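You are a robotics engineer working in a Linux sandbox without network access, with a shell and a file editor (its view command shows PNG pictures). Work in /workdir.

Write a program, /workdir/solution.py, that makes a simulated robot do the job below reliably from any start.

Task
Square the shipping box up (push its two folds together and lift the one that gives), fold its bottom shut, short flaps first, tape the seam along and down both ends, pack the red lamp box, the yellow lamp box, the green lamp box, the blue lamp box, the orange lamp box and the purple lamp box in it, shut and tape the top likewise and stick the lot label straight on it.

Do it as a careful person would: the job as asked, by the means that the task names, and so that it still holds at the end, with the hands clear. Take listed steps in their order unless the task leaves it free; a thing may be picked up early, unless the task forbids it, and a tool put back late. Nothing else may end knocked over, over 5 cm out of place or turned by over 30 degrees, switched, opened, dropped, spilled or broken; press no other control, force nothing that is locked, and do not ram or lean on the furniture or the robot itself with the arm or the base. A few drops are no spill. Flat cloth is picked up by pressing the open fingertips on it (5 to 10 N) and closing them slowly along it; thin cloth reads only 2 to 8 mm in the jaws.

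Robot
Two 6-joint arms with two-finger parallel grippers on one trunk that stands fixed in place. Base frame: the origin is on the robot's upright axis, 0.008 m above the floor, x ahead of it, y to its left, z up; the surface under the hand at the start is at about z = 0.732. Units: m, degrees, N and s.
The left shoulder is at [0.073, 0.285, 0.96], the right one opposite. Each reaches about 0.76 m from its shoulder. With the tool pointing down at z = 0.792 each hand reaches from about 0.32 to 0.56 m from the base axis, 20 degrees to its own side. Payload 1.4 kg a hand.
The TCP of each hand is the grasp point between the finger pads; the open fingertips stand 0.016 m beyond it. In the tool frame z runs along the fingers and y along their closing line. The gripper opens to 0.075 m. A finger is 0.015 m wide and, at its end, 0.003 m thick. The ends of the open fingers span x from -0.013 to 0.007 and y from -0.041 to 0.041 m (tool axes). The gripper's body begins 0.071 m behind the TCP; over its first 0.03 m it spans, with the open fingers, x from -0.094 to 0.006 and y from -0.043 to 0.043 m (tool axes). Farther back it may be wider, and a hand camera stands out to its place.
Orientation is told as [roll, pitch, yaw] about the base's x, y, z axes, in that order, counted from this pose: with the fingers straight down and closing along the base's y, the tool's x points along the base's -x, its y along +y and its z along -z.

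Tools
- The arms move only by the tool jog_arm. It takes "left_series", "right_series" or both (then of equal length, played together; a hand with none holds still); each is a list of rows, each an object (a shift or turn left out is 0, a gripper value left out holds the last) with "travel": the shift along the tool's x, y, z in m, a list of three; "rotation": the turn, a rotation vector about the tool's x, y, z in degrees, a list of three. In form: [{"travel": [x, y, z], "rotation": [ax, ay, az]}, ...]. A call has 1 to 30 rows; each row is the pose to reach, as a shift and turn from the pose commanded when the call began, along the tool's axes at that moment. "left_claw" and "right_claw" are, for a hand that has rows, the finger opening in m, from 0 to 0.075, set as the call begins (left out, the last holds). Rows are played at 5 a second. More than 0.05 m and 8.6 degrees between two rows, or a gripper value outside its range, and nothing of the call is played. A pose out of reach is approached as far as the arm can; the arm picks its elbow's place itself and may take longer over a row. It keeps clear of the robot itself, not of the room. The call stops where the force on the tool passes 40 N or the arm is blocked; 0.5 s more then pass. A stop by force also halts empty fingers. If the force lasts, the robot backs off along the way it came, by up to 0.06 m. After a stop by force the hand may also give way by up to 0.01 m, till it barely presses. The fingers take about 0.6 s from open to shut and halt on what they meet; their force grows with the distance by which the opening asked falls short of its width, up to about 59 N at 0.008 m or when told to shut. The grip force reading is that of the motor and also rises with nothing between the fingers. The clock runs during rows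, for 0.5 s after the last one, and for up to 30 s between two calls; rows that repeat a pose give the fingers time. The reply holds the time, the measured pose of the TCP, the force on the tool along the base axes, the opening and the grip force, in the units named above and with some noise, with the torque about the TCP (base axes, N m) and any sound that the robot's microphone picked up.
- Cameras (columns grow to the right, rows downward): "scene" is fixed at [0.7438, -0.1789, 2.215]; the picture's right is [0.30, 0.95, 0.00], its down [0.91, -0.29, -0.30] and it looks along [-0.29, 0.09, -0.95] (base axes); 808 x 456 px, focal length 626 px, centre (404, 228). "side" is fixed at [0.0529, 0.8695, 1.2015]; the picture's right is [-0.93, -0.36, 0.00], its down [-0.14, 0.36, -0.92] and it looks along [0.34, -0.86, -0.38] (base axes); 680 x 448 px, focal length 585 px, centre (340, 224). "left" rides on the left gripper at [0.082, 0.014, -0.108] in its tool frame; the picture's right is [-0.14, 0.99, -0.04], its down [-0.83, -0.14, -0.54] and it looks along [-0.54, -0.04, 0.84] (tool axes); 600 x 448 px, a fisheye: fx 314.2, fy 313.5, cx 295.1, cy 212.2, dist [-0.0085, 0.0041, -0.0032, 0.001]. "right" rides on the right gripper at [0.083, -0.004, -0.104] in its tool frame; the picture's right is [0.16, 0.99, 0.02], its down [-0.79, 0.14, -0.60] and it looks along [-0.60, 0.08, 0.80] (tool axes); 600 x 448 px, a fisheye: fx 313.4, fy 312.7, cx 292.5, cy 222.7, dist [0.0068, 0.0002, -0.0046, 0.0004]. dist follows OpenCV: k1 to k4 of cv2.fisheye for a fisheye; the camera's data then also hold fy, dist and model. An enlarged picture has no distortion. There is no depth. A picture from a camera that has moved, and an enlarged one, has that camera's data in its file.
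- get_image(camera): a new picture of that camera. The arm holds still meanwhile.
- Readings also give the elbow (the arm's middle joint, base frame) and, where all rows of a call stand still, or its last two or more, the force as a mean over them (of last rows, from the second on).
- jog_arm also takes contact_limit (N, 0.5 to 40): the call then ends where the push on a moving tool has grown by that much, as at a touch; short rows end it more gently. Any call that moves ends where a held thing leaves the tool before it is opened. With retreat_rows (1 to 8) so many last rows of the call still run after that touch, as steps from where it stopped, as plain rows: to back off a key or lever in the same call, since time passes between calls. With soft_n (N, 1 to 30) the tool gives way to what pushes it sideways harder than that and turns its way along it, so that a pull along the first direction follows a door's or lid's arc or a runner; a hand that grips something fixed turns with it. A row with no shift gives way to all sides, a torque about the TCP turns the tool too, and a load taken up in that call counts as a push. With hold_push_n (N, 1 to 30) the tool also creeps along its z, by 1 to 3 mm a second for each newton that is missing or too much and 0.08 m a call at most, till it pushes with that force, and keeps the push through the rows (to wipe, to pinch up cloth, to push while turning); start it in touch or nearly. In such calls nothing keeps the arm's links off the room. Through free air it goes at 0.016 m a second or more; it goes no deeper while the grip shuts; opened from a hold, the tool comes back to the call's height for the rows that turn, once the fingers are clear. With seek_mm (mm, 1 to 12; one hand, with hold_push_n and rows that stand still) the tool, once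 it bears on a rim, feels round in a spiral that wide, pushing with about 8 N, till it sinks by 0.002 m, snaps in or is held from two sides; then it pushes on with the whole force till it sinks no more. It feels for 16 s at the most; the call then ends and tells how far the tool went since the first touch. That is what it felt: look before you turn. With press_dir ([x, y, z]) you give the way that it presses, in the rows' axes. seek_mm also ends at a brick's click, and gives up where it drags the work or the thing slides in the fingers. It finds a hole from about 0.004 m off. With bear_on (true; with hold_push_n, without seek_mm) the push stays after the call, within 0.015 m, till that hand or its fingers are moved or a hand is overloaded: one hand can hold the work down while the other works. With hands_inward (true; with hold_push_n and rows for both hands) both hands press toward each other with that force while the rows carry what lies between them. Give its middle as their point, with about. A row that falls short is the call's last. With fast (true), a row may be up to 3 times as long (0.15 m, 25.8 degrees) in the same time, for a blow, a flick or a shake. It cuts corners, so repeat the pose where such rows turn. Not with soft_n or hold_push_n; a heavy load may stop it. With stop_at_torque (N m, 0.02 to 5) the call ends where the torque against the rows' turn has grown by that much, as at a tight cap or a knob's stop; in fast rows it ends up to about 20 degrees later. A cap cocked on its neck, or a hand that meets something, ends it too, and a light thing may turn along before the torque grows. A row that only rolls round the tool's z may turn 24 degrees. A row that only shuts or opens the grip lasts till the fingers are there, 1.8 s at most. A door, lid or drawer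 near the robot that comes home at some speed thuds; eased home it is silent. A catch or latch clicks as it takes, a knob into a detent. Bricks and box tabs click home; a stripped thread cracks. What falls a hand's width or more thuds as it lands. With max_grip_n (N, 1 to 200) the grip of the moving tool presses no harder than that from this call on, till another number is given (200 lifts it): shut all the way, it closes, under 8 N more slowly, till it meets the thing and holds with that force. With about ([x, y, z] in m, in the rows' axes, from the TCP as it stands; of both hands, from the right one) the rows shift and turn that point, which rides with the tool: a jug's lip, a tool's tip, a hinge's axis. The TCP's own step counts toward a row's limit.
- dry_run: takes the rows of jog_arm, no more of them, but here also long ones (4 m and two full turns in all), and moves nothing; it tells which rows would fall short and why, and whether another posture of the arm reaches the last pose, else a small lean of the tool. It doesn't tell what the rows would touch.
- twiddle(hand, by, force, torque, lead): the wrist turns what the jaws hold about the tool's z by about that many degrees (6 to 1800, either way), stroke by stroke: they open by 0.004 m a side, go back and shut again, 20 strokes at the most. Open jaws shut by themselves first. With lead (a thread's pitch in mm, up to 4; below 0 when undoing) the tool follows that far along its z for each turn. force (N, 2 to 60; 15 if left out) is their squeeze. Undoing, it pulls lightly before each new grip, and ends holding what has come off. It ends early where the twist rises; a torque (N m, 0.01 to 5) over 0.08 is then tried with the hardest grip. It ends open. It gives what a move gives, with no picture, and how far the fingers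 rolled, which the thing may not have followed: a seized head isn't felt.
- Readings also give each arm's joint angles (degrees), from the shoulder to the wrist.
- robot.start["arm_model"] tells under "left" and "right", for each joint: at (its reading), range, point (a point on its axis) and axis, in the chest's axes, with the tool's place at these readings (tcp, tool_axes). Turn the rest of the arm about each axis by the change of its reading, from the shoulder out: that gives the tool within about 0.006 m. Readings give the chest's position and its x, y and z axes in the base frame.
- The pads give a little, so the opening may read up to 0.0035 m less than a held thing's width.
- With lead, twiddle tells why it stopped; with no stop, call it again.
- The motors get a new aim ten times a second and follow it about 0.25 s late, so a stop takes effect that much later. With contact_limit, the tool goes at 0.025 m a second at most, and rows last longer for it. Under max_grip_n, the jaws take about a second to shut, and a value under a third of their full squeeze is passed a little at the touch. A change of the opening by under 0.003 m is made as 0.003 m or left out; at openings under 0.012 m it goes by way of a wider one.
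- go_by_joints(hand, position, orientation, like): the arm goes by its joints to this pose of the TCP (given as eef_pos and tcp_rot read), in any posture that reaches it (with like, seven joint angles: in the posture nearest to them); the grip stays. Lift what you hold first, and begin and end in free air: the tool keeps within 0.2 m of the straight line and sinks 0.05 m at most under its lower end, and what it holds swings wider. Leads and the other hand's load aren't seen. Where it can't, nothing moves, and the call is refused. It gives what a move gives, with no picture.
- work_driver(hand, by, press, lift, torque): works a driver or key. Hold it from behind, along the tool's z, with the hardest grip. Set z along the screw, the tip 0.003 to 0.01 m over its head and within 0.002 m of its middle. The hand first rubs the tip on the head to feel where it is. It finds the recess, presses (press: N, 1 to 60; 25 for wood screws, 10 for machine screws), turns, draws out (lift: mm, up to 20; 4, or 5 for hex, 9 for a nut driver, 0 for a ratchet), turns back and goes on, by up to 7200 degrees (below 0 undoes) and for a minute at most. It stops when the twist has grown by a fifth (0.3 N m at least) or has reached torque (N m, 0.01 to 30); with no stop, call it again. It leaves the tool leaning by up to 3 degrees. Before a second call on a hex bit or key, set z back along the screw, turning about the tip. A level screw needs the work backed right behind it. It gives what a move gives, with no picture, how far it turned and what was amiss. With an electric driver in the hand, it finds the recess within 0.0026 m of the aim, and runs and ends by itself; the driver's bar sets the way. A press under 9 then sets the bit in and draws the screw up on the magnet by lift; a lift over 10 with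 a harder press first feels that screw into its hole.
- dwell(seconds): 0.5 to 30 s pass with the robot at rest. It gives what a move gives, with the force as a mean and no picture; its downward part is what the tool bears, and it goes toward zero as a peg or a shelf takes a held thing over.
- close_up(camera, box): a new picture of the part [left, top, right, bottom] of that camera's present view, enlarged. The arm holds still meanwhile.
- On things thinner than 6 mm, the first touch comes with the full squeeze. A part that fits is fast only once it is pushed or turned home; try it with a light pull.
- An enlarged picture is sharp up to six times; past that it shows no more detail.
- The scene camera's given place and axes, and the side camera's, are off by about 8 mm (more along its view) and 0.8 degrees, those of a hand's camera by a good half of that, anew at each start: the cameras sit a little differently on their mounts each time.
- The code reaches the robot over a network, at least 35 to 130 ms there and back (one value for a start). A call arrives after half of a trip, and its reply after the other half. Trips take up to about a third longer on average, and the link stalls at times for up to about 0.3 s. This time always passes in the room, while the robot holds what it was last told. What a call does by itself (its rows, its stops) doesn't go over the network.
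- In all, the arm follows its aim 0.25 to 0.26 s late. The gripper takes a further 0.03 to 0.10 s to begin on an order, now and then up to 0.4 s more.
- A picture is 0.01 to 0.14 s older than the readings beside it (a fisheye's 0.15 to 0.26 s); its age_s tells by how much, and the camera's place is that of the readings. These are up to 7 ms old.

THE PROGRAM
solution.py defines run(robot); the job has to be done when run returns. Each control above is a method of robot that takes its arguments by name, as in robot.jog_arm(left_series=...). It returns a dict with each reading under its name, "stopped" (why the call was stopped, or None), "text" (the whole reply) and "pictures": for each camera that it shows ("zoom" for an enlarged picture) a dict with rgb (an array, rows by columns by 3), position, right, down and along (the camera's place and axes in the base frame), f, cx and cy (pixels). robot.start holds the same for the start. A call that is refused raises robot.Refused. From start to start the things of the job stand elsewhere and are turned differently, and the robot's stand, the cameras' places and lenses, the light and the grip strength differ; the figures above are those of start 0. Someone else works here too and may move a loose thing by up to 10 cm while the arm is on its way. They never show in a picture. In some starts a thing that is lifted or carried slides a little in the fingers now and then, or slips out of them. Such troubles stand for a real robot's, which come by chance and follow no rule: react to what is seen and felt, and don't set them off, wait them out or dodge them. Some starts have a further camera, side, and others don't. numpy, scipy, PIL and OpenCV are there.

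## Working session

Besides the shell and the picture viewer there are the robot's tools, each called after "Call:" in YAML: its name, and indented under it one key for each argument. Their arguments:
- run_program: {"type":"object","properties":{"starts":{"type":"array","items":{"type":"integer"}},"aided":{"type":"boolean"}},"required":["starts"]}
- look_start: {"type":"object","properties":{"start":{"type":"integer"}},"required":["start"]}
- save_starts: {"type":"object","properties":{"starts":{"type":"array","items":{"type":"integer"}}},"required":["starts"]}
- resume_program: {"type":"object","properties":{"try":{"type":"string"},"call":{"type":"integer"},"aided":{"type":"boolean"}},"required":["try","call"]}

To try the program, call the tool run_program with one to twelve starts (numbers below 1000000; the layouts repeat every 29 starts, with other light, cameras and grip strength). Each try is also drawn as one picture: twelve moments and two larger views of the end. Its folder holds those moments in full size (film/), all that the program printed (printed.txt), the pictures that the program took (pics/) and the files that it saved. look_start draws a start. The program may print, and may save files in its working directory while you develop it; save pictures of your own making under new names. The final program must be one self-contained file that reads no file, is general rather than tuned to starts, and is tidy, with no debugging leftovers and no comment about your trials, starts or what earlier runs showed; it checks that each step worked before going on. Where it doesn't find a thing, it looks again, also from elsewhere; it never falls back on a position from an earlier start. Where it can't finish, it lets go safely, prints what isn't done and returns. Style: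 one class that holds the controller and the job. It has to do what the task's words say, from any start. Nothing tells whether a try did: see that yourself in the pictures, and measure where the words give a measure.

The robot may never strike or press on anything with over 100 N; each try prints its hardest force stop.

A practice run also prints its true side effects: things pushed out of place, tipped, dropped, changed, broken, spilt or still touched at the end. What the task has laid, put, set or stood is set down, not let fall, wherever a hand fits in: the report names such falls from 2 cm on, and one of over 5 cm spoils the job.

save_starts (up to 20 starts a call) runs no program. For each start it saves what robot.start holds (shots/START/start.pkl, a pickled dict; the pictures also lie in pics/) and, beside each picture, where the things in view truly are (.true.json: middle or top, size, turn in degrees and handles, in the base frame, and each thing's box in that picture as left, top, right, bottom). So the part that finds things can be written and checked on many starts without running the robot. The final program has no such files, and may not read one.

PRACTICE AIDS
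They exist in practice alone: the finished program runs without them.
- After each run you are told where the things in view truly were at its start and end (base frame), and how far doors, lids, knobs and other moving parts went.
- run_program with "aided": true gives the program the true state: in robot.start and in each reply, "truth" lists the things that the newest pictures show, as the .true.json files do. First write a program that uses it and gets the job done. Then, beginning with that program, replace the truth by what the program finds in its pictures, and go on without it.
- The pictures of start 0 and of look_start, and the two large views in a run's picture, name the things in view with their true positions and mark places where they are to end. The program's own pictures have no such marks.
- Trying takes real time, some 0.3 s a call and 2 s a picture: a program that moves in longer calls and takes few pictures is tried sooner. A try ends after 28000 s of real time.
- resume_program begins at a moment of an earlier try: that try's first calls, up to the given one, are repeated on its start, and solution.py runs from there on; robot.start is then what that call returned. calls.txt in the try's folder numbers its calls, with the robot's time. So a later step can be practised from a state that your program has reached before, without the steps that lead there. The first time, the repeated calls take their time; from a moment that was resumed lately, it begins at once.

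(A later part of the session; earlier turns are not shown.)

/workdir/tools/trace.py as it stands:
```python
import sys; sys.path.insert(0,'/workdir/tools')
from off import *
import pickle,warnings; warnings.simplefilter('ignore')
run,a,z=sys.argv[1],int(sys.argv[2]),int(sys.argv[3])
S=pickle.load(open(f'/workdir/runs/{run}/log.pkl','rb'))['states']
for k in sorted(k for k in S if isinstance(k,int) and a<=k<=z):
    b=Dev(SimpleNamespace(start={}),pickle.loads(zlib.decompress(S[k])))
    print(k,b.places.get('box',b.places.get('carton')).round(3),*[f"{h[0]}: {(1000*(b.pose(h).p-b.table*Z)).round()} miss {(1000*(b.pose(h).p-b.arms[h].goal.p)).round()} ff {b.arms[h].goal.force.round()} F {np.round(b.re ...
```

```bash
cd /workdir && head -30 runs/143_start229/out.txt | cut -c1-260;  ./py tools/trace.py 143_start229 70 79 | cut -c1-200; tail -32 runs/143_start217/out.txt | head -14| cut -c1-200; ./py tools/trace.py 143_start217 171 179 | cut -c1-200; cat src/40_survey.py
```

```text
[78] !! left hand out of reach, approached as far as the arm can: row 5 (row 5: the arm would meet the other arm; short by 0.011 m and 0.0 degrees)
ABORT ,'cpu',round(time.process_time()-t))
                           ~~~~~~~~~~~~~^^^^^^
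  File "solution.py", line 2190, in see_through
    return step()
  File "solution.py", line 1145, in survey
    self.feel_table(hand)
    ~~~~~~~~~~~~~~~^^^^^^
  File "solution.py", line 959, in feel_table
    self.move({hand: [shifted(touch, 0.06 * Z)]})
    ~~~~~~~~~^^^^^^^^^^^^^^^^^^^^^^^^^^^^^^^^^^^^
  File "solution.py", line 2278, in move
    s.worst = (0,); BoxPacker.move(s, *a, **k); s.mark()
                    ~~~~~~~~~~~~~~^^^^^^^^^^^^
  File "solution.py", line 490, in move
    self.play({hand: [self.command(hand, row) for row in rows[hand]] for hand in ways}, claws, 2)
    ~~~~~~~~~^^^^^^^^^^^^^^^^^^^^^^^^^^^^^^^^^^^^^^^^^^^^^^^^^^^^^^^^^^^^^^^^^^^^^^^^^^^^^^^^^^^^
  File "solution.py", line 449, in play
    raise RuntimeError("a pose was out of reach")
RuntimeError: a pose was out of reach


== [79] t=118.3 end
71 [  0.467   0.145 -87.947] l: [232. 392. 283.] miss [ 5. -4. -6.] ff [0. 0. 0.] F [-1. -0. -1.] r: [ 413. -407.  229.] miss [2. 0. 1.] ff [0. 0. 0.] F [0. 0. 0.]
72 [  0.467   0.145 -87.947] l: [232. 392. 283.] miss [ 5. -4. -6.] ff [0. 0. 0.] F [0. 0. 0.] r: [ 273. -215.  198.] miss [-2. -2. -2.] ff [0. 0. 0.] F [-0.  0. -2.]
74 [  0.467   0.145 -87.947] l: [232. 392. 283.] miss [ 5. -4. -6.] ff [0. 0. 0.] F [ 0. -0.  0.] r: [ 274. -215.  197.] miss [-1. -2. -3.] ff [0. 0. 0.] F [-0. -0. -2.]
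75 [  0.467   0.145 -87.947] l: [232. 392. 283.] miss [ 5. -4. -6.] ff [0. 0. 0.] F [ 0. -0.  0.] r: [ 274. -215.  197.] miss [-1. -2. -3.] ff [0. 0. 0.] F [-0. -0. -2.]
76 [  0.467   0.145 -87.947] l: [280.   1.  41.] miss [-0.  1.  1.] ff [0. 0. 0.] F [-0.  1.  1.] r: [ 274. -215.  197.] miss [-1. -2. -3.] ff [0. 0. 0.] F [ 0. -1. -1.]
77 [  0.467   0.145 -87.947] l: [280.  -3.   0.] miss [-0. -3. 15.] ff [0. 0. 0.] F [-0.  1.  8.] r: [ 274. -215.  197.] miss [-1. -2. -3.] ff [0. 0. 0.] F [-0. -0. -0.]
79 [  0.467   0.145 -87.947] l: [278.   2.  45.] miss [0. 0. 0.] ff [0. 0. 0.] F [ 1.  0. -1.] r: [ 274. -215.  197.] miss [-1. -2. -3.] ff [0. 0. 0.] F [-0. -1.  0.]
   nudge 0 0.3 0.3
   box [  0.439   0.054 -69.819  87.666   0.     90.     90.077  90.   ] 0.75
[164] reach (travel) -25.0 left [ 11.  26.  37. 112.  24. -14.]
   box [  0.439   0.054 -70.032  88.048  90.     90.     90.095  90.   ] 0.88
   miss left [ -5. -11.   1.]
  [166] (90, 90, 90, 90) T: [0.364, 0.028, 0.869] -69.0 90 in [0.436, 0.055, 0.918] th [87.4, 92.6] bb=90 fb=90 lb=90 rb=90

== [168] t=382.4 s5
   done: fold its bottom shut cpu 3
   box [  0.439   0.054 -69.366  87.489  90.     89.628  89.7    90.   ] 0.98
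   taping ease 0.9350943460613119 -0.9563047559630355
   gun ease -12.242884539648383
   box [  0.44    0.055 -69.123  87.372  90.     89.656  89.619  90.   ] 0.98
   repark -12.242884539648383 1.0 1.0
171 [  0.439   0.054 -69.366  87.489] l: [163. 370. 377.] miss [ 2.  1. -1.] ff [0. 0. 0.] F [ 1. -0.  1.] r: [465.  43. 189.] miss [-2. -1. -5.] ff [  0.   0. -19.] F [-2. -4. 18.]
172 [  0.439   0.054 -69.366  87.489] l: [163. 370. 377.] miss [ 2.  1. -1.] ff [0. 0. 0.] F [ 1. -0.  1.] r: [465.  43. 189.] miss [-2. -1. -5.] ff [  0.   0. -19.] F [-2. -4. 18.]
173 [  0.44    0.055 -69.123  87.372] l: [407. 456.  94.] miss [1. 4. 3.] ff [0. 0. 0.] F [-3. -1.  0.] r: [465.  43. 189.] miss [-2. -1. -6.] ff [  0.   0. -19.] F [-1. -3. 18.]
175 [  0.44    0.055 -69.123  87.372] l: [407. 456.  93.] miss [1. 4. 3.] ff [0. 0. 0.] F [-2. -1.  1.] r: [465.  43. 189.] miss [-2. -1. -6.] ff [  0.   0. -19.] F [ 0. -2. 17.]
176 [  0.44    0.055 -69.123  87.372] l: [411. 454.  13.] miss [1. 0. 2.] ff [0. 0. 0.] F [-0.  0.  2.] r: [465.  43. 189.] miss [-2. -1. -6.] ff [  0.   0. -19.] F [-1. -2. 17.]
179 [  0.44    0.055 -69.123  87.372] l: [410. 454.  13.] miss [0. 0. 0.] ff [0. 0. 0.] F [-0. -0.  0.] r: [466.  44. 188.] miss [-1.  0. -7.] ff [  0.   0. -19.] F [ 0. -0. 19.]
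    # ------------------------------------------------------------------ finding the things

    def learn_card_colour(self, view):
        """The flat carton is the main thing of weak colour in the middle of the table."""
        pixels = self.project(view, self.patch(vec(0.46, 0.02, self.table), 0.08, 0.16))
        rgb = self.sample(self.smooth(view), pixels)[self.sample(self.unhidden(view), pixels) > 0.5]
        self.card = dict.fromkeys(self.lenses, np.median(rgb[rgb.min(1) > 0.55 * rgb.max(1)], 0))

    def spot_carton(self, view, guess, reach):
        """The place of the lying carton. A guess with a fourth number is of one that may gape by any angle."""
        def shape(place):
            return [corners(block) for block in self.lying_carton(*place)]
        flat, fits = len(guess) == 3, [(None, 0.5)]
        likeness = self.likeness(view, self.card[view.camera], 0.028, 0.4) if flat else self.shaded_card(view)
        for start in [guess] if flat else [vec(*guess[:3], corner) for corner in (90, 55, 20)]:
            place, score = self.search(view, likeness, shape, start, reach, guess[2] + np.arange(-51, 52, 3))
            if score > 0.4:
                fits.append(self.fit([view], [likeness], self.flat_faces if flat else shape, place, (0.02, 0.02, 5, 20)[:len(guess)]))
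        return max(fits, key=lambda fit: fit[1])[0]

    def spot_box(self, view, guess, reach):
        """The place of the standing box, whose flaps may lean a little more or less than thought."""
        def shape(numbers):
            return [corners(block) for block in self.standing_box(numbers[:4], numbers[4:])]
        likeness, guess, spreads = self.shaded_card(view), np.r_[guess, self.flaps], (0.01, 0.01, 4, 2, 2, 2, 2, 2)
        place, met = self.fit([view], [likeness], shape, guess, spreads)
        if met < 0.7:
            start, _ = self.search(view, likeness, shape, guess, reach, guess[2] + np.arange(-48, 49, 4))
            place, met = max((place, met), self.fit([view], [likeness], shape, start, spreads), key=lambda fit: fit[1])
        P("   box", place.round(3), round(met, 2))
        return place[:4] if met > 0.5 else None

    def spot_gun(self, view, guess, reach):
        def shape(place):
            return self.gun_faces(*self.lying_gun(place))
        likeness = self.only_hue(view, "blue")
        place, score = self.search(view, likeness, shape, guess, reach, np.arange(-180, 180, 6))
        place, met = self.fit([view], [likeness], shape, place, (0.01, 0.01, 10), (8, 4))
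        return place if score > 0.5 and met > 0.5 else None

    def spot_label(self, view, guess, reach):
        def shape(place):
            return [corners(self.label_block(place))]
        likeness = self.paper(view, self.label_block(guess).centre)
        place, score = self.search(view, likeness, shape, guess, reach, np.arange(-180, 0, 6))
        place, met = self.fit([view], [likeness], shape, place, (0.01, 0.01, 10, 0.001), (8, 4))
        return place if score > 0.5 and met > 0.55 else None

    def spot_lamp(self, name, view, guess, reach):
        """The place of a lamp box by its upper face, which glare may make pale."""
        def top(place):
            return [corners(self.lamp_block(place))[slice(4) if place[5] else slice(1, 8, 2)]]
        size = min(150, np.ptp(self.project(view, top(vec(*guess[:5], 0))[0]), axis=0).mean())
        kernel, light = np.ones((2 * int(size / 12) + 1,) * 2), self.smooth(view).max(-1)
        for palest in (0.33, 0.2):
            likeness = self.hue_likeness(view, name, palest)
            place, score = self.search(view, cv2.morphologyEx(likeness, cv2.MORPH_CLOSE, kernel), top, guess, reach,
                                       np.arange(0, 90 + guess[5], 10), LAMP_SIDE if guess[5] else LAMP_HEIGHT)
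            middle = self.project(view, self.patch(top(place)[0].mean(0), 0.015, 0.015, 0.002))
            lit = np.clip(20 * (light / (1 + np.percentile(self.sample(light, middle), 35)) - 0.8), -1, likeness)
            place, met = self.fit([view], [cv2.morphologyEx(np.float32(lit), cv2.MORPH_CLOSE, kernel)], top, place,
                                  (0.01, 0.01, 20, 0.001, 0.0003, 0), (int(size / 8) + 3, 4))
            if score > 0.55 and met > 0.55:
                return place
        return None

    def looks(self, hand, area, near):
        """Views of an area: as things stand, with the arm out of the way, and from its hand."""
        if near:
            yield self.look(hand)
        yield self.look("scene", area)
        self.stand_back(hand, area)
        yield self.look("scene", area)
        for middle in area[[12, 6, 8, 18, 16]]:
            for q in self.viewpoints(hand, middle + (area - area.mean(0)) / 4, 2, 0.35):
                self.travel(hand, self.pose_at(hand, q))
                yield self.look(hand)

    def locate(self, name, hand, guess=None, reach=0.13, near=False):
        """Finds a thing that lies within reach of where it was last seen, or of a guess."""
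        spot, size = {"carton": (self.spot_carton, 0.2), "box": (self.spot_box, 0.12), "gun": (self.spot_gun, 0.08),
                      "label": (self.spot_label, 0.04)}.get(name, (partial(self.spot_lamp, name), 0.02))
        guess = self.places[name] if guess is None else guess
        area = self.patch(vec(*guess[:2], self.table + 0.05), reach + size, reach + size, (reach + size) / 2)
        for view in self.looks(hand, area.reshape(-1, 3), near):
            place = spot(view, guess, reach)
            if place is not None:
                return self.note(name, place)
        raise RuntimeError(f"the {title(name)} isn't to be seen")

    def follow_box(self):
        """Keeps track of the box while a hand holds it."""
        place = self.places["box"]
        area = self.patch(vec(*place[:2], self.table + 0.1), 0.2, 0.2, 0.2).reshape(-1, 3)
        seen = self.spot_box(self.look("scene", area), place, 0.07)
        self.note("box", place if seen is None else seen)

    def approach(self, name, aims_at, claw=0, near=False):
        """Brings hands to the aims for a thing's place, and looks again till the thing is still in that place."""
        for attempt in range(5):
            before = self.places[name]
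            goals = aims_at(before)
            for hand, goal in goals.items():
                self.travel(hand, goal, claw)
            place = self.locate(name, hand, near=near)
            new = aims_at(place)
            if all(alike(goals[hand], new[hand]) for hand in goals) or attempt and np.linalg.norm((place - before)[:2]) < 0.015:
                for hand in goals:
                    if not alike(self.pose(hand), new[hand]):
                        self.travel(hand, new[hand], claw)
                return place
        raise RuntimeError(f"the {title(name)} doesn't stay in its place")

    def things_moved(self):
        """Looks over the lamp boxes that stand on the table, and tells whether one has been moved."""
        view, moved = self.look("scene", self.patch(vec(0.48, -0.3, self.table), 0.25, 0.35, 0.05).reshape(-1, 3)), False
        for name in HUES.keys() & self.obstacles.keys():
            place = self.spot_lamp(name, view, self.places[name], 0.12)
            if place is not None and np.linalg.norm((place - self.places[name])[:2]) > 0.012:
                moved = True
                self.note(name, place)
        return moved

    def note(self, name, place):
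        """Keeps a thing's place in mind, also as an obstacle."""
        self.places[name] = place
        if name == "carton":
            self.obstacles[name] = self.lying_carton(*place)
        elif name == "box":
            self.obstacles[name] = self.standing_box(place)
        elif name == "gun":
            self.obstacles[name] = self.gun_blocks(*self.lying_gun(place))
        elif name == "label":
            self.obstacles[name] = [self.label_block(place)]
            if place[3] < ON_BOTTOM - 0.02:
                self.obstacles["feeder"] = [self.feeder_block(place)]
        else:
            self.obstacles[name] = [self.lamp_block(place)]
        return place

    def map_table(self, views):
        """Maps the table's top and what stands on it besides the things of the job."""
        def distances(mask):
            return MAP_CELL * cv2.distanceTransform(np.uint8(~mask), cv2.DIST_L2, 5)

        def wide_parts(mask, *size):
            return cv2.morphologyEx(np.uint8(mask), cv2.MORPH_OPEN, np.ones(size)) > 0

        grid = self.patch(vec(*(MAP_CORNER + (0.6, 1)), self.table), 0.6, 1, MAP_CELL)
        bare, covered = np.zeros((2,) + grid.shape[:2], bool)
        for view in views:
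            pixels = self.project(view, grid)
            hue, saturation, value, table = self.hues(view)
            things = self.outline(view, [corners(block._replace(half=block.half + 0.015))
                                         for name in (*self.places, "feeder") for block in self.obstacles[name]])[0]
            seen = self.unhidden(view)
            bare |= self.sample(seen * (np.abs(hue - table) < 12) * (saturation > 0.35) * (value > 0.06), pixels) > 0.5
            covered |= self.sample(seen * (1 - things), pixels) > 0.5
        rim = cv2.convexHull(np.int32(np.argwhere(wide_parts(bare & (grid[..., 0] > 0.2), 5, 5))[:, ::-1]))
        top = cv2.fillConvexPoly(np.zeros(bare.shape, np.uint8), rim, 1) > 0
        low = wide_parts(top & covered & ~bare, 3, 3)
        tall = wide_parts(low | (~top & (grid[..., 0] > 0.7)), 11, 45)
        self.inland, self.clutter = distances(~top), [(distances(low), FEEDER[2]), (distances(tall), 0.27)]
        R = spin(-wrap(cv2.minAreaRect(rim)[2], 90) * Z)
        wall = (grid[top] @ R[:, 1]).min() - 0.04
        self.obstacles["room"] = [Block((wall - 0.5) * R[:, 1] + Z, R, vec(2, 0.5, 1))]
        self.obstacles["table"] = [Block(vec(0.8, 0, self.table - 0.5), np.eye(3), vec(0.6, 1, 0.5))]

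    def survey(self):
        """Finds everything that the job needs."""
        for hand in HANDS:
            self.stand_back(hand)
        self.learn_card_colour(self.look("scene"))
        self.calibrate()
        self.home = self.locate("gun", "left", vec(0.46, 0.33, 0), 0.26)
        self.locate("label", "left", vec(0.46, 0.48, 0, FEEDER[2]), 0.24)
        for name in HUES:
            self.locate(name, "right", vec(0.5, -0.34, 0, LAMP_SIDE, LAMP_HEIGHT, 0), 0.3)
        self.map_table([self.look("scene")])
        for hand in HANDS:
            self.feel_table(hand)
```

```bash
cd /workdir && grep -n -B9 -A3 "stay down" runs/143_start228/out.txt | cut -c1-190; grep -n -B3 -A1 "seated" runs/143_start197/out.txt | cut -c1-160; grep -n -B4 -A3 "no hold" runs/143_start230/out.txt | cut -c1-160; cat src/38_calib.py
```

```text
34-   box [  0.419   0.083 -71.102  90.699  -0.155  55.886  -0.056   1.168] 0.99
35-   box [  0.42    0.078 -70.961  87.513  -0.221  55.896   0.701  55.874] 0.99
36-   miss right [-5. -3.  3.]
37-  [154] (0, 56, 0, 56) T: [0.349, 0.056, 0.875] -71.0 90 in [0.422, 0.081, 0.925] th [87.4, 92.6] bb=0 fb=0 lb=111 lt=0 rb=57
38-[155] reach -8.2 right [46. 62. 17. 78. 80. 36.]
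39-   box [  0.422   0.073 -70.941  87.38   -0.216  55.969   0.459  55.916] 1.07
40-   box [  0.423   0.072 -70.369  87.878   0.897  89.935   0.412  89.685] 1.04
41-   miss right [-21.  -1.  45.]
42-  [159] (0, 90, 0, 90) T: [0.353, 0.049, 0.875] -70.0 90 in [0.425, 0.075, 0.925] th [87.9, 92.1] bb=0 fb=0 lb=56 lt=0 rb=70
43:   AGAIN: the short flaps don't stay down
44-   box [  0.422   0.056 -71.199  87.322  -0.219  55.953  -0.09   55.909] 1.06
45-   box [  0.422   0.056 -71.091  87.238  -0.416  55.978  -0.212  55.889] 1.01
46-   box [  0.422   0.057 -71.069  87.528   1.17   89.809  -0.128  89.74 ] 1.05
47-   miss right [-24.  -1.  46.]
48-  [166] (0, 90, 0, 90) T: [0.352, 0.035, 0.875] -71.0 90 in [0.424, 0.06, 0.925] th [87.7, 92.3] bb=0 fb=1 lb=56 lt=0 rb=69
49:   AGAIN: the short flaps don't stay down
50-   box [  0.421   0.036 -73.602  87.319  -1.415  55.943  -0.107  55.883] 1.09
51-   box [  0.421   0.036 -73.616  87.387  -1.492  55.974  -0.042  55.865] 1.03
52-   box [  0.42    0.03  -73.58   87.173  -1.068  89.935   0.6    89.74 ] 1.01
61-   seat [ 0.0053  0.0003  0.0001 -0.1845 -6.6687  0.1604] 0.68
62-   seat [ 0.0045  0.0002  0.0001 -0.091  -6.2881  0.6251] 0.65
63-   miss 0.007131148349774019
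64:   AGAIN: the tape gun doesn't stay seated in the fingers
65-   seat [ 0.0005  0.0001  0.     -0.1598 -1.2081  0.1348] 0.7
--
177-   seat [ 0.0064 -0.0004  0.     -0.1609 -3.0758  0.0311] 0.86
178-   seat [ 0.006  -0.0001  0.0001 -0.0373 -2.9365  0.041 ] 0.79
179-   miss 0.008502843045732345
180:   AGAIN: the tape gun doesn't stay seated in the fingers
181-   seat [ 0.0057 -0.0003  0.0001 -0.1855 -3.2574 -0.1404] 0.9
182-   seat [ 0.0052 -0.0001  0.0001 -0.069  -2.9881  0.0006] 0.81
183-   miss 0.008209955540727454
184:   AGAIN: the tape gun doesn't stay seated in the fingers
185-   seat [ 0.0004 -0.0003 -0.     -0.1167 -0.826   0.0155] 0.84
117-   miss 0.003552949897127178
118-
119-== [355] t=766.1 s13
120-   done: pack the orange lamp box cpu 1
121:   AGAIN: the hand gets no hold of the purple lamp box
122-[377] reach (travel) -15.9 right [ -4.  28.  47. 102.  91.  -3.]
123-   box [  0.418  -0.018 -64.424  91.986   0.385   0.65    0.972   2.346] 0.96
124-   miss 0.0038170145141466216
    # ------------------------------------------------------------------ calibration

    def viewpoints(self, hand, points, count, farthest=0.42, facing=Z):
        """Postures, as unlike each other as can be, from which a hand's camera sees points that face this way."""
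        arm = self.arms[hand]
        q = self.random.uniform(np.maximum(arm.low + 5, (-75, -45, 0, -70, 30, -110)),
                                np.minimum(arm.high - 5, (75, 80, 160, 90, 150, 110)), (60000, 6))
        eyes, axes = self.camera_pose(hand, q)
        sight = points.mean(0) - eyes
        seen = (points - eyes[:, None]) @ axes
        across, down = np.moveaxis(np.degrees(np.arctan2(seen[..., :2], seen[..., 2:])), -1, 0)
        good = ((np.abs(across) < 50) & (down > -40) & (down < 36)).all(1) & (unit(sight) @ facing < -0.6)
        q, distance = q[good], np.linalg.norm(sight[good], axis=1)
        good = (self.clearance(hand, q) > 0.035) & (self.outreach(hand, q) > 0.09)
        q, distance = q[good], distance[good]
        if len(q) < count:
            return q
        q = q[distance <= max(farthest, np.percentile(distance, 40))]
        chosen = [q[np.abs(q - self.joints(hand)).max(1).argmin()]]
        while len(chosen) < count:
            apart = np.linalg.norm((q[:, None] - chosen) * (1, 0.7, 0.7, 1, 1, 0.5), axis=2)
            chosen.append(q[apart.min(1).argmax()])
        return sorted(chosen, key=lambda posture: posture[5])

    def card_likeness(self, view, points):
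        """Where a view shows card, whose colour in this camera is read off at the points."""
        pixels = self.project(view, points)
        rgb = self.sample(self.smooth(view), pixels)[self.sample(self.unhidden(view), pixels) > 0.5]
        rgb = rgb[(np.linalg.norm(self.tint(rgb) - self.tint(self.card[view.camera]), axis=1) < 0.07) & (rgb[:, 0] > 60)]
        if len(rgb) > 20:
            self.card[view.camera] = np.median(rgb, 0)
        return self.likeness(view, self.card[view.camera], 0.028, 0.4)

    def adjust(self, views, place):
        """Finds the joints' zero errors, the cameras' errors and the table's height from views of the flat carton."""
        def shape(numbers):
            self.table, self.camera_errors["scene"] = numbers[3], numbers[4:10]
            for hand, part in zip(HANDS, numbers[10:].reshape(2, 15)):
                arm, upright = self.arms[hand], vec(0, 25, 90, 65, 90, 0)
                arm.offsets, self.camera_errors[hand] = part[:6], part[9:]
                arm.shift = part[6:9] - np.diff(self.chain(hand, upright + [0 * arm.offsets, arm.offsets])[2], axis=0)[0]
            return self.flat_faces(numbers[:3])

        middle = self.patch(vec(*place[:2], self.table) + WIDTH / 2 * mix(place[2], X, Y), 0.08, 0.1)
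        likenesses = [self.card_likeness(view, middle) for view in views]
        spreads = np.r_[0.05, 0.05, 5, 0.02, 0.008, 0.008, 0.015, [0.6] * 3,
                        [0.4, 0.12, 0.12, 3, 3, 3, 0.002, 0.002, 0.002, 0.004, 0.004, 0.008, 0.4, 0.4, 0.4] * 2]
        numbers, met = self.fit(views, likenesses, shape, np.r_[place, self.table, np.zeros(36)], spreads, (40, 24, 12, 6, 4))
        return numbers[:3], met

    def calibrate(self):
        """Brings both arms and their cameras into line with the scene camera."""
        guess, reach = vec(0.47, 0.06, -90), 0.25
        for _ in range(3):
            place = self.locate("carton", "left", guess, reach)
            u = mix(place[2], X, Y)
            sheet = Block(vec(*place[:2], self.table) + WIDTH / 2 * u, frame(Z, np.cross(Z, u)), vec(0.16, 0.11, 0))
            around = corners(sheet._replace(half=1.45 * sheet.half))
            views = [self.look("scene", around)]
            for hand in HANDS:
                for q in self.viewpoints(hand, corners(sheet), 8):
                    self.travel(hand, self.pose_at(hand, q))
                    views.append(self.look(hand))
                self.stand_back(hand)
            place, met = self.adjust(views, place)
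            guess, reach = self.locate("carton", "left", place, 0.12), 0.12
            if met > 0.6 and np.linalg.norm((guess - place) * (1, 1, 0.003)) < 0.005:
                return
        raise RuntimeError("the cameras don't agree on where the carton lies")

    def feel_table(self, hand):
        """Sets the fingertips on a bare spot of the table, and so finds their true height."""
        spots = self.patch(vec(0.42, 0.2 * SIDE[hand], self.table), 0.14, 0.34, 0.02).reshape(-1, 3)
        spots = spots[self.on_map(self.inland, spots) > 0.025]
        touch = max((aim(spot, spin((heading(spot - self.arms[hand].base) + roll) * Z) @ DOWN)
                     for spot in spots for roll in (-80, 0, 80)),
                    key=lambda goal: self.ease(hand, [goal], (), 0) - abs(goal.p[1]))
        self.travel(hand, shifted(touch, 0.04 * Z), 0)
        self.move({hand: [shifted(touch, -0.015 * Z)]}, 0.008)
        error = self.pose(hand).p[2] - self.table
        self.move({hand: [shifted(touch, 0.06 * Z)]})
        if abs(error) > 0.011:
            raise RuntimeError("the table isn't felt where it is seen")
        self.arms[hand].shift = self.arms[hand].shift - error * Z
        self.stand_back(hand)
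```

```bash
cd /workdir; wc -l src/*.py; cat src/20_motion.py
```

```text
   187 src/00_head.py
   196 src/10_kin.py
   203 src/20_motion.py
   225 src/30_vision.py
    67 src/35_shapes.py
    86 src/38_calib.py
   182 src/40_survey.py
   190 src/50_gun.py
   197 src/55_square.py
   126 src/60_flaps.py
   242 src/65_tape.py
    47 src/70_turn.py
   127 src/75_pack.py
    83 src/80_label.py
    60 src/90_job.py
     3 src/99_end.py
  2221 total
    # ------------------------------------------------------------------ moving

    def call(self, tool, **arguments):
        reply = getattr(self.robot, tool)(**arguments)
        if "left_eef_pos" in reply:
            self.reply = reply
        self.heard += str(reply.get("heard", "")).replace(",", " ").split()
        return reply

    @staticmethod
    def expect(condition, trouble):
        if not condition:
            raise RuntimeError(trouble)

    @staticmethod
    def insist(attempt, trouble, times=3):
        """Repeats an attempt till it gives a result."""
        for _ in range(times):
            result = attempt()
            if result:
                return result
            P("   AGAIN:", trouble)
        raise RuntimeError(trouble)

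    def take_measured_as_commanded(self, hand):
        arm, q = self.arms[hand], self.joints(hand)
        arm.goal, arm.in_step = self.pose(hand), False
        arm.commanded = q + self.bears(hand) * self.give(hand, q, arm.goal)

    def play(self, rows, claws=None, jolts=0, pace=1, **options):
        """Plays joint commands, as many for one hand as for the other. After so many stops by force, it still goes on."""
        rows = {hand: np.vstack([self.arms[hand].commanded, q]) for hand, q in rows.items()}
        pieces = 1
        for hand, q in rows.items():
            p, R = self.chain(hand, np.linspace(q[:-1], q[1:], 11))[2:]
            shifts = np.linalg.norm(np.diff(p, axis=0), axis=2)
            turns = np.degrees(np.linalg.norm(np.diff(R, axis=0), axis=(2, 3))) / np.sqrt(2)
            pieces = np.maximum(pieces, np.ceil(10 / pace * np.maximum(shifts / 0.045, turns / 8).max(0)))
            self.arms[hand].claw = (claws or {}).get(hand, self.arms[hand].claw)
        rows = {hand: np.vstack([q[0], *(np.linspace(a, b, int(n) + 1)[1:] for a, b, n in zip(q, q[1:], pieces))])
                for hand, q in rows.items()}
        count = int(pieces.sum())
        for done in range(0, count, 30):
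            arguments = {hand + "_claw": float(claw) for hand, claw in (claws or {}).items()}
            lags = {hand: arm.commanded - self.joints(hand) for hand, arm in self.arms.items()}
            for hand, q in rows.items():
                p, R = self.chain(hand, q[done:done + 31])[2:]
                travels = (p - TIP * R[:, :, 2] - p[0]) @ R[0] + TIP * Z
                arguments[hand + "_series"] = [{"travel": travel.tolist(), "rotation": turn.tolist()}
                                               for travel, turn in zip(travels[1:], unspin(R[0].T @ R[1:]))]
                self.arms[hand].commanded = q[done:done + 31][-1]
            reply = self.call("jog_arm", **arguments, **options)
            stopped = reply["stopped"]
            if stopped:
                row = min(int(stopped.split()[3]) if stopped.split()[3].isdigit() else 30, count - done)
                self.recover({hand: q[done + max(0, row - 2)] for hand, q in rows.items()}, lags)
                self.check_loads()
                jolts -= "held thing" not in stopped
                self.expect(jolts >= 0, "a move was cut short: " + stopped)
                return self.play({hand: q[done + row:] for hand, q in rows.items()}, claws, jolts, pace, **options)
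            self.check_loads()
            if "out of reach" in reply["text"]:
                self.call("dwell", seconds=0.8)
                for hand in rows:
                    self.take_measured_as_commanded(hand)
                raise RuntimeError("a pose was out of reach")

    def recover(self, reached, lags):
        """A stop makes both arms aim at where they then are, so that they sag and cease to press. This takes that into account."""
        self.call("dwell", seconds=0.8)
        for hand, arm in self.arms.items():
            arm.in_step = False
            if hand in reached:
                arm.commanded = reached[hand] - lags[hand]
                if not self.bears(hand):
                    self.take_measured_as_commanded(hand)
            elif not any(self.fall_in_step(hand) for _ in range(2)):
                self.take_measured_as_commanded(hand)

    def bears(self, hand):
        return bool(self.arms[hand].load) and self.opening(hand) > 0.014

    def check_loads(self):
        for hand, arm in self.arms.items():
            if arm.load and arm.load.weight and not self.bears(hand):
                self.fallen, arm.load = (hand, arm.load.name), None
                raise InterruptedError(f"a thing has slipped out of the {hand} hand")

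    def between(self, ways, step, turn, starts=None):
        """Aims at most a step and a turn apart, on straight lines through each hand's aims."""
        last = dict(starts or {hand: self.arms[hand].goal for hand in ways})
        rows = {hand: [] for hand in ways}
        for goals in zip(*ways.values()):
            turns = [unspin(goal.R @ last[hand].R.T) for hand, goal in zip(ways, goals)]
            count = max(max(np.linalg.norm(goal.p - last[hand].p) / step, np.linalg.norm(by) / turn)
                        for hand, goal, by in zip(ways, goals, turns))
            for hand, goal, by in zip(ways, goals, turns):
                start, last[hand] = last[hand], goal
                for share in np.linspace(0, 1, max(1, int(np.ceil(count - 1e-6))) + 1)[1:]:
                    blend = Aim(*(a + share * (b - a) for a, b in zip(start, goal)))
                    rows[hand].append(blend._replace(R=spin(share * by) @ start.R))
        return rows

    def move(self, ways, step=0.015, turn=6, claws=None):
        """Moves one hand or both on straight lines through lists of aims."""
        rows = self.between(ways, step, turn)
        self.play({hand: [self.command(hand, row) for row in rows[hand]] for hand in ways}, claws, 2)
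        for hand, way in ways.items():
            self.arms[hand].goal = way[-1]

    def move_both(self, steps, step=0.01, turn=4):
        self.move({hand: [aims[hand] for aims in steps] for hand in HANDS}, step, turn)

    def grip(self, hand, claw, force=200):
        goal = self.arms[hand].goal
        self.play({hand: [self.command(hand, goal)] * 3}, {hand: claw}, max_grip_n=force)
        self.arms[hand].goal = goal

    def route(self, hand, start, end, margin=0.02):
        """Postures that lead clear of everything from start to end."""
        arm = self.arms[hand]
        ends = np.array([start, end])
        tips, slack = self.pose_at(hand, ends).p, self.clearance(hand, ends) - 0.002
        ahead = min(0.08, 0.8 * self.outreach(hand, ends).min())

        def free(a, b):
            q = np.linspace(a, b, int(np.abs(b - a).max() / 3) + 3)
            away = np.linalg.norm(self.pose_at(hand, q).p[:, None] - tips, axis=2)
            needed = np.minimum(margin, (slack + 0.15 * away).min(1))
            return self.outreach(hand, q).min() >= ahead and (self.clearance(hand, q) >= needed).all()

        if free(start, end):
            return [end]
        for lift in (0.05, 0.1, 0.16):
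            raised = [self.command(hand, shifted(self.pose_at(hand, q), (tips[:, 2].max() + lift - tip[2]) * Z))
                      for q, tip in zip(ends, tips)]
            if free(start, raised[0]) and free(*raised) and free(raised[1], end):
                return [*raised, end]
        for spread in (15, 30, 45):
            vias = start + self.random.random((300, 1)) * (end - start) + self.random.normal(0, spread, (300, 6))
            vias = np.clip(vias, arm.low + 3, arm.high - 3)
            vias = vias[(self.clearance(hand, vias) > margin) & (self.outreach(hand, vias) > 0.09)]
            from_start, to_end = [], []
            for via in sorted(vias, key=lambda q: np.linalg.norm((ends - q) * (1, 1, 1, 1, 1, 0.3), axis=1).sum())[:40]:
                leaves, arrives = free(start, via), free(via, end)
                if leaves and arrives:
                    return [via, end]
                from_start += [via] * int(leaves)
                to_end += [via] * int(arrives)
            for first, second in itertools.product(from_start[:5], to_end[:5]):
                if free(first, second):
                    return [first, second, end]
        if margin > 0.005:
            return self.route(hand, start, end, margin / 2)
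        raise RuntimeError(f"the {hand} arm finds no clear way")

    def outreach(self, hand, q):
        """How far the wrist lies ahead of the arm's upright axis. Near that axis, a pose doesn't tell the posture."""
        points, axes = self.chain(hand, q)[:2]
        return ((points[..., 4, :] - self.arms[hand].base) * np.cross(axes[..., 1, :], Z)).sum(-1)

    def travel(self, hand, goal, claw=None):
        """Takes a hand through free air to an aim, slowly if it bears something."""
        arm = self.arms[hand]
        self.fall_in_step(hand)
        arm.claw = arm.claw if claw is None else claw
        end = self.command(hand, goal)
        sag = self.give(hand, end, goal)
        way = self.route(hand, self.joints(hand), end - sag)
        way = [np.clip(q + self.give(hand, q, goal), arm.low, arm.high) for q in way[:-1]] + [end]
        self.play({hand: way}, None if claw is None else {hand: claw}, pace=0.4 if self.bears(hand) else 1)
        arm.goal = goal
        self.fall_in_step(hand)

    def fall_in_step(self, hand):
        """Rows count from the pose last commanded: after a stop, this makes that pose known again. It tells whether it did."""
        arm = self.arms[hand]
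        if not arm.in_step:
            q = np.clip(arm.commanded, arm.low, arm.high)
            p, R = self.chain(hand, q)[2:]
            with suppress(self.robot.Refused):
                reply = self.call("go_by_joints", hand=hand, position=(p - TIP * R[:, 2]).tolist(),
                                  orientation=Rotation.from_matrix(R @ DOWN).as_euler("xyz", degrees=True).tolist(),
                                  like=np.insert(q, 2, 0).tolist())
                arm.commanded, arm.in_step = q, not reply["stopped"]
        return arm.in_step

    def stand_back(self, hand, points=None):
        """Folds an arm away to where it hides the least of the table, or of these points, from the scene camera."""
        if points is None:
            points = self.patch(vec(0.5, 0, self.table), 0.22, 0.55, 0.055).reshape(-1, 3)
        eye = self.camera_pose("scene")[0]
        rays = unit(np.asarray(points) - eye)
        q = np.array([(SIDE[hand] * swing, lift, bend, nod, 90, 0) for swing in range(-30, 121, 15)
                      for lift, bend, nod in ((-25, 110, 75), (-40, 112, 72), (-55, 108, 78))], float)
        q = q[self.clearance(hand, q) > 0.025]
        balls = self.balls(hand, q)
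        misses = np.linalg.norm(np.cross(balls[:, :, None, :3] - eye, rays), axis=-1) - balls[:, :, 3:]
        hidden = (misses.min(1) < 0.02).mean(1)
        far = np.abs(q - self.joints(hand)).max(1)
        near = self.pose_at(hand, q).p[:, 1] * SIDE[hand] < 0.25
        self.travel(hand, self.pose_at(hand, q[np.argmin(hidden + 0.05 * near + far / 5000)]))
```

```bash
cd /workdir; cat src/90_job.py; cat src/00_head.py; cat tools/go.py; cat tools/build.py
```

```text
    # ------------------------------------------------------------------ the job

    def steps(self):
        tape = partial(self.insist, self.lay_strip, "the tape doesn't go on in one piece", 4)
        return [("find the things", self.survey),
                ("lay the tape gun ready", lambda: self.shift_gun(self.parking_place())),
                ("square the box up", partial(self.insist, self.square_up, "the carton doesn't open", 4)),
                ("stand it on its head", self.stand_up),
                ("fold its bottom shut", self.shut_flaps),
                ("tape its bottom", tape),
                ("turn it over", self.turn_over),
                ("bring it to the lamp boxes", self.bring_box_to_lamps),
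                *((f"pack the {title(name)}", partial(self.pack, name, slot)) for name, slot in zip(HUES, SLOTS)),
                ("slide the box back", lambda: self.slide_box(self.work_place())),
                ("fold its top shut", self.shut_flaps),
                ("tape its top", tape),
                ("put the tape gun back", self.put_gun_back),
                ("stick the label on", self.stick_label)]

    def find_fallen(self):
        """Finds what has slipped out of a hand."""
        hand, name = self.fallen
        guess = vec(*self.pose(hand).p[:2], *self.places[name][2:])
        self.grip(hand, 0.05)
        self.stand_back(hand)
        self.locate(name, hand, guess, 0.25)

    def see_through(self, step):
        """Does a step, and does it anew if a thing slips out of the fingers on the way."""
        for _ in range(4):
            try:
                return step()
            except InterruptedError:
                P("   FALLEN", self.fallen, self.pose(self.fallen[0]).p)
                self.find_fallen()
        raise RuntimeError("things keep slipping out of the fingers")

    def let_go(self, hand):
        """Sets down what a hand bears, or draws it off what it touches, and folds the arm away."""
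        arm = self.arms[hand]
        if arm.load:
            self.set_down(hand, self.places[arm.load.name], min(OPEN, self.opening(hand) + 0.02))
        else:
            self.move({hand: [self.pose(hand)]})
            self.grip(hand, 0.03)
            self.move({hand: [shifted(arm.goal, 0.05 * Z - 0.03 * arm.goal.R[:, 2])]})
        self.stand_back(hand)

    def run(self):
        steps = self.steps()
        try:
            while steps:
                self.see_through(steps[0][1])
                del steps[0]
        except (RuntimeError, InterruptedError, self.robot.Refused) as trouble:
            print(f"Stopped, as {trouble}. Not done: {', '.join(what for what, _ in steps)}.")
            for hand in HANDS:
                with suppress(RuntimeError, InterruptedError, self.robot.Refused):
                    self.let_go(hand)

"""Erects, packs, tapes and labels a shipping box with two soft arms.

Units are m, degrees and N. A hand's pose is that of the point between its fingertips.
The box's axes are u (along the seam, to the robot's right), a (across it, away from
the robot) and up.
"""
import itertools
from collections import namedtuple
from contextlib import suppress
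from functools import partial
from types import SimpleNamespace

import cv2
import numpy as np
from scipy.optimize import differential_evolution, least_squares
from scipy.spatial.distance import cdist
from scipy.spatial.transform import Rotation

Aim = namedtuple("Aim", "p R force moment")
Block = namedtuple("Block", "centre R half")
Flap = namedtuple("Flap", "crease outward along slope skew")

X, Y, Z = np.eye(3)
ZERO = np.zeros(3)
HANDS = ("left", "right")
OTHER = {"left": "right", "right": "left"}
SIDE = {"left": 1, "right": -1}

# The robot.
JOINTS = [0, 1, 3, 4, 5, 6]
STIFFNESS = np.array([80, 80, 80, 10, 10, 10])  # N m per radian
SAG = np.array([[0, 0.26, 0, 0, 0, 0], [0, 0.15, 0.15, 0, 0, 0], [0, 0.04, 0.04, 0.4, 0, 0]])  # under each level link
DOWN = np.diag([-1.0, 1.0, -1.0])
TIP = 0.016
OPEN = 0.075
FINGER_TAPER = 13
BENT_ELBOW = 24
BLOCKED = 0.011  # a hand that stays this far above its aim stands on something
MAP_CORNER, MAP_CELL = np.array([0, -1]), 0.005

# The things.
LENGTH, WIDTH, HEIGHT, FLAP, BOARD = 0.22, 0.15, 0.111, 0.075, 0.004
ON_FLAPS, ON_BOTTOM = 0.1875, 0.115  # the height of its rim
RIGHT_FLAP, LEFT_FLAP = (Flap(np.array([0.112 * side, 0, -BOARD]), side * X, Y, 25, 32) for side in (1, -1))
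BACK_FLAP, FRONT_FLAP = Flap(np.array([-0.068, 0.077, 0]), Y, X, 20, 55), Flap(np.array([-0.068, -0.077, 0]), -Y, X, 25, 55)
FOLDS = np.array([[-LENGTH / 2 - 0.001, 0], [LENGTH / 2 + WIDTH + 0.002, 0]])
SQUARING = np.array([0.42, 0.07, -88])  # where the two hands have the most room on the flat carton
LAMP_SIDE, LAMP_HEIGHT, LAMP_WEIGHT = 0.046, 0.085, 0.4
HUES = {"red": 0, "yellow": 51, "green": 133, "blue": 220, "orange": 27, "purple": 267}
SLOTS = [(along, across) for across in (0.046, -0.018) for along in (-0.068, 0.068, 0)]
LABEL, FEEDER = np.array([0.06, 0.09, 0]), np.array([0.12, 0.118, 0.075])
PAPER = np.array([1.08, 1.14, 1.3])  # its colour against that of the card
GUN_HALF, GUN_WEIGHT, GUN_CENTRE = 0.029, 4.7, np.array([0.05, 0.01, 0])
HANDLE = Block(np.array([-0.064, 0, 0]), np.eye(3), np.array([0.064, 0.011, 0.016]))
HUB, ROLLER = np.array([0.059, 0.029, 0]), np.array([0.166, -0.037, 0])


def vec(*values):
    return np.array(values, float)


def unit(v):
    return v / np.linalg.norm(v, axis=-1, keepdims=True)


def mix(angle, first, second):
    """The direction that lies angle degrees from first toward second."""
    return np.cos(np.radians(angle)) * first + np.sin(np.radians(angle)) * second


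def spin(rotation_vector):
    return Rotation.from_rotvec(np.array(rotation_vector, float), degrees=True).as_matrix()


def unspin(R):
    return Rotation.from_matrix(R).as_rotvec(degrees=True)


def frame(z, y):
    """Axes with this z and a y as near to the given one as can be."""
    z = unit(z)
    y = unit(y - z * (y @ z))
    return np.stack([np.cross(y, z), y, z], 1)


def wrap(angle, period=360):
    return (angle + period / 2) % period - period / 2


def heading(v):
    return np.degrees(np.arctan2(v[1], v[0]))


def angle_about(first, second, axis):
    return np.degrees(np.arctan2(np.cross(first, second) @ axis, first @ second))


def aim(p, R, force=ZERO, at=None):
    """A pose of a hand, with the force that it exerts at its tip or at another point."""
    return Aim(p, R, force, ZERO if at is None else np.cross(at - p, force))


def shifted(goal, by):
    """An aim that lies by this much from another, without its force."""
    return aim(goal.p + by, goal.R)


def alike(first, second, distance=0.015, angle=12):
    return np.linalg.norm(first.p - second.p) < distance and np.linalg.norm(unspin(first.R @ second.R.T)) < angle


def title(name):
    return name + " lamp box" * (name in HUES)


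def corners(block):
    signs = np.array(list(itertools.product((-1, 1), repeat=3)))
    return block.centre + signs * block.half @ block.R.T


def rod(start, end, radius):
    """Balls (x, y, z, radius) that fill a rod."""
    count = int(np.ceil(np.linalg.norm(np.subtract(end, start)) / max(0.012, radius))) + 1
    return np.c_[np.linspace(start, end, count), np.full(count, radius)]


def wire(blocks):
    """Small balls along the edges of blocks."""
    balls = []
    for block in blocks:
        ticks = [np.linspace(-1, 1, int(half / 0.012) + 2) if half > 0.003 else [0] for half in block.half]
        points = np.array([point for point in itertools.product(*ticks)
                           if sum(abs(t) == 1 or len(line) == 1 for t, line in zip(point, ticks)) > 1])
        balls.append(np.c_[block.centre + points * block.half @ block.R.T, np.full(len(points), 0.002)])
    return np.vstack(balls)


def block_gap(balls, block):
    """The least distance from a block of each set of balls."""
    over = np.abs(block.R.T @ balls.reshape(-1, 4).T[:3] - (block.centre @ block.R)[:, None]) - block.half[:, None]
    distances = np.linalg.norm(np.maximum(over, 0), axis=0) + np.minimum(over.max(0), 0)
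    return (distances.reshape(balls.shape[:-1]) - balls[..., 3]).min(-1)


def ball_gap(balls, others):
    """The least distance from the other balls of each set of balls."""
    distances = cdist(others[:, :3], balls.reshape(-1, 4)[:, :3])
    distances -= others[:, 3:]
    return (distances.min(0).reshape(balls.shape[:-1]) - balls[..., 3]).min(-1)


class BoxPacker:
    """The controller and the job."""

    def __init__(self, robot):
        self.robot = robot
        self.reply = robot.start
        self.random = np.random.default_rng(0)
        self.arms = {hand: self.read_arm(hand) for hand in HANDS}
        for hand, arm in self.arms.items():
            model = robot.start["arm_model"][hand]
            axes = np.array(model["tool_axes"]).T
            tip = np.add(model["tcp"], robot.start["chest position"]) + TIP * axes[:, 2]
            arm.zero = arm.sign * (self.joints_for(hand, tip, axes)[0] - np.array(model["at"])[JOINTS])
            self.take_measured_as_commanded(hand)
        self.lenses = dict(robot.start["pictures"])
        self.camera_errors = {camera: np.zeros(6) for camera in self.lenses}
        self.mounts = {camera: self.mount_of(camera, picture) for camera, picture in self.lenses.items()}
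        self.card = {}
        self.heard = []
        self.table = 0.74
        self.clutter = []
        self.inland = None
        self.places = {}
        self.home = None
        self.fallen = None
        self.fold_heights = itertools.cycle((0.01, 0.0115, 0.0085, 0.0105, 0.013))
        self.firmness = 1
        self.rim = ON_FLAPS
        self.flaps = 0, 0, 0, 0
        self.obstacles = {
            "robot": [Block(vec(0.02, 0, 0.84), np.eye(3), vec(0.135, 0.455, 0.035)),
                      Block(vec(-0.05, 0, 1.3), np.eye(3), vec(0.074, 0.074, 0.45))],
            "room": [Block(vec(0.8, 0, 0.42), np.eye(3), vec(0.6, 1, 0.42)),
                     Block(vec(1.1, 0, 0.5), np.eye(3), vec(0.5, 1, 0.5)),
                     Block(vec(0, -1.12, 1), np.eye(3), vec(2, 0.5, 1))]}

"""go.py UNTIL [run key]: dev build that does the job's steps up to UNTIL"""
import sys; import dev
st=None
if len(sys.argv)>2: d,n,st=dev.getstate(*sys.argv[2:4]); print(d,n)
open('/workdir/solution.py','w').write(dev.text('d4',st)+f'\nUNTIL={sys.argv[1]}\n')
import glob
def source(): return ''.join(open(f).read() for f in sorted(glob.glob('/workdir/src/*.py')))
def load():
    import types,sys
    m=types.ModuleType('sol'); open('/tmp/sol.py','w').write(source()); exec(compile(source(),'/tmp/sol.py','exec'),m.__dict__); sys.modules['sol']=m; return m
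if __name__=='__main__': open('/workdir/solution.py','w').write(source())
```

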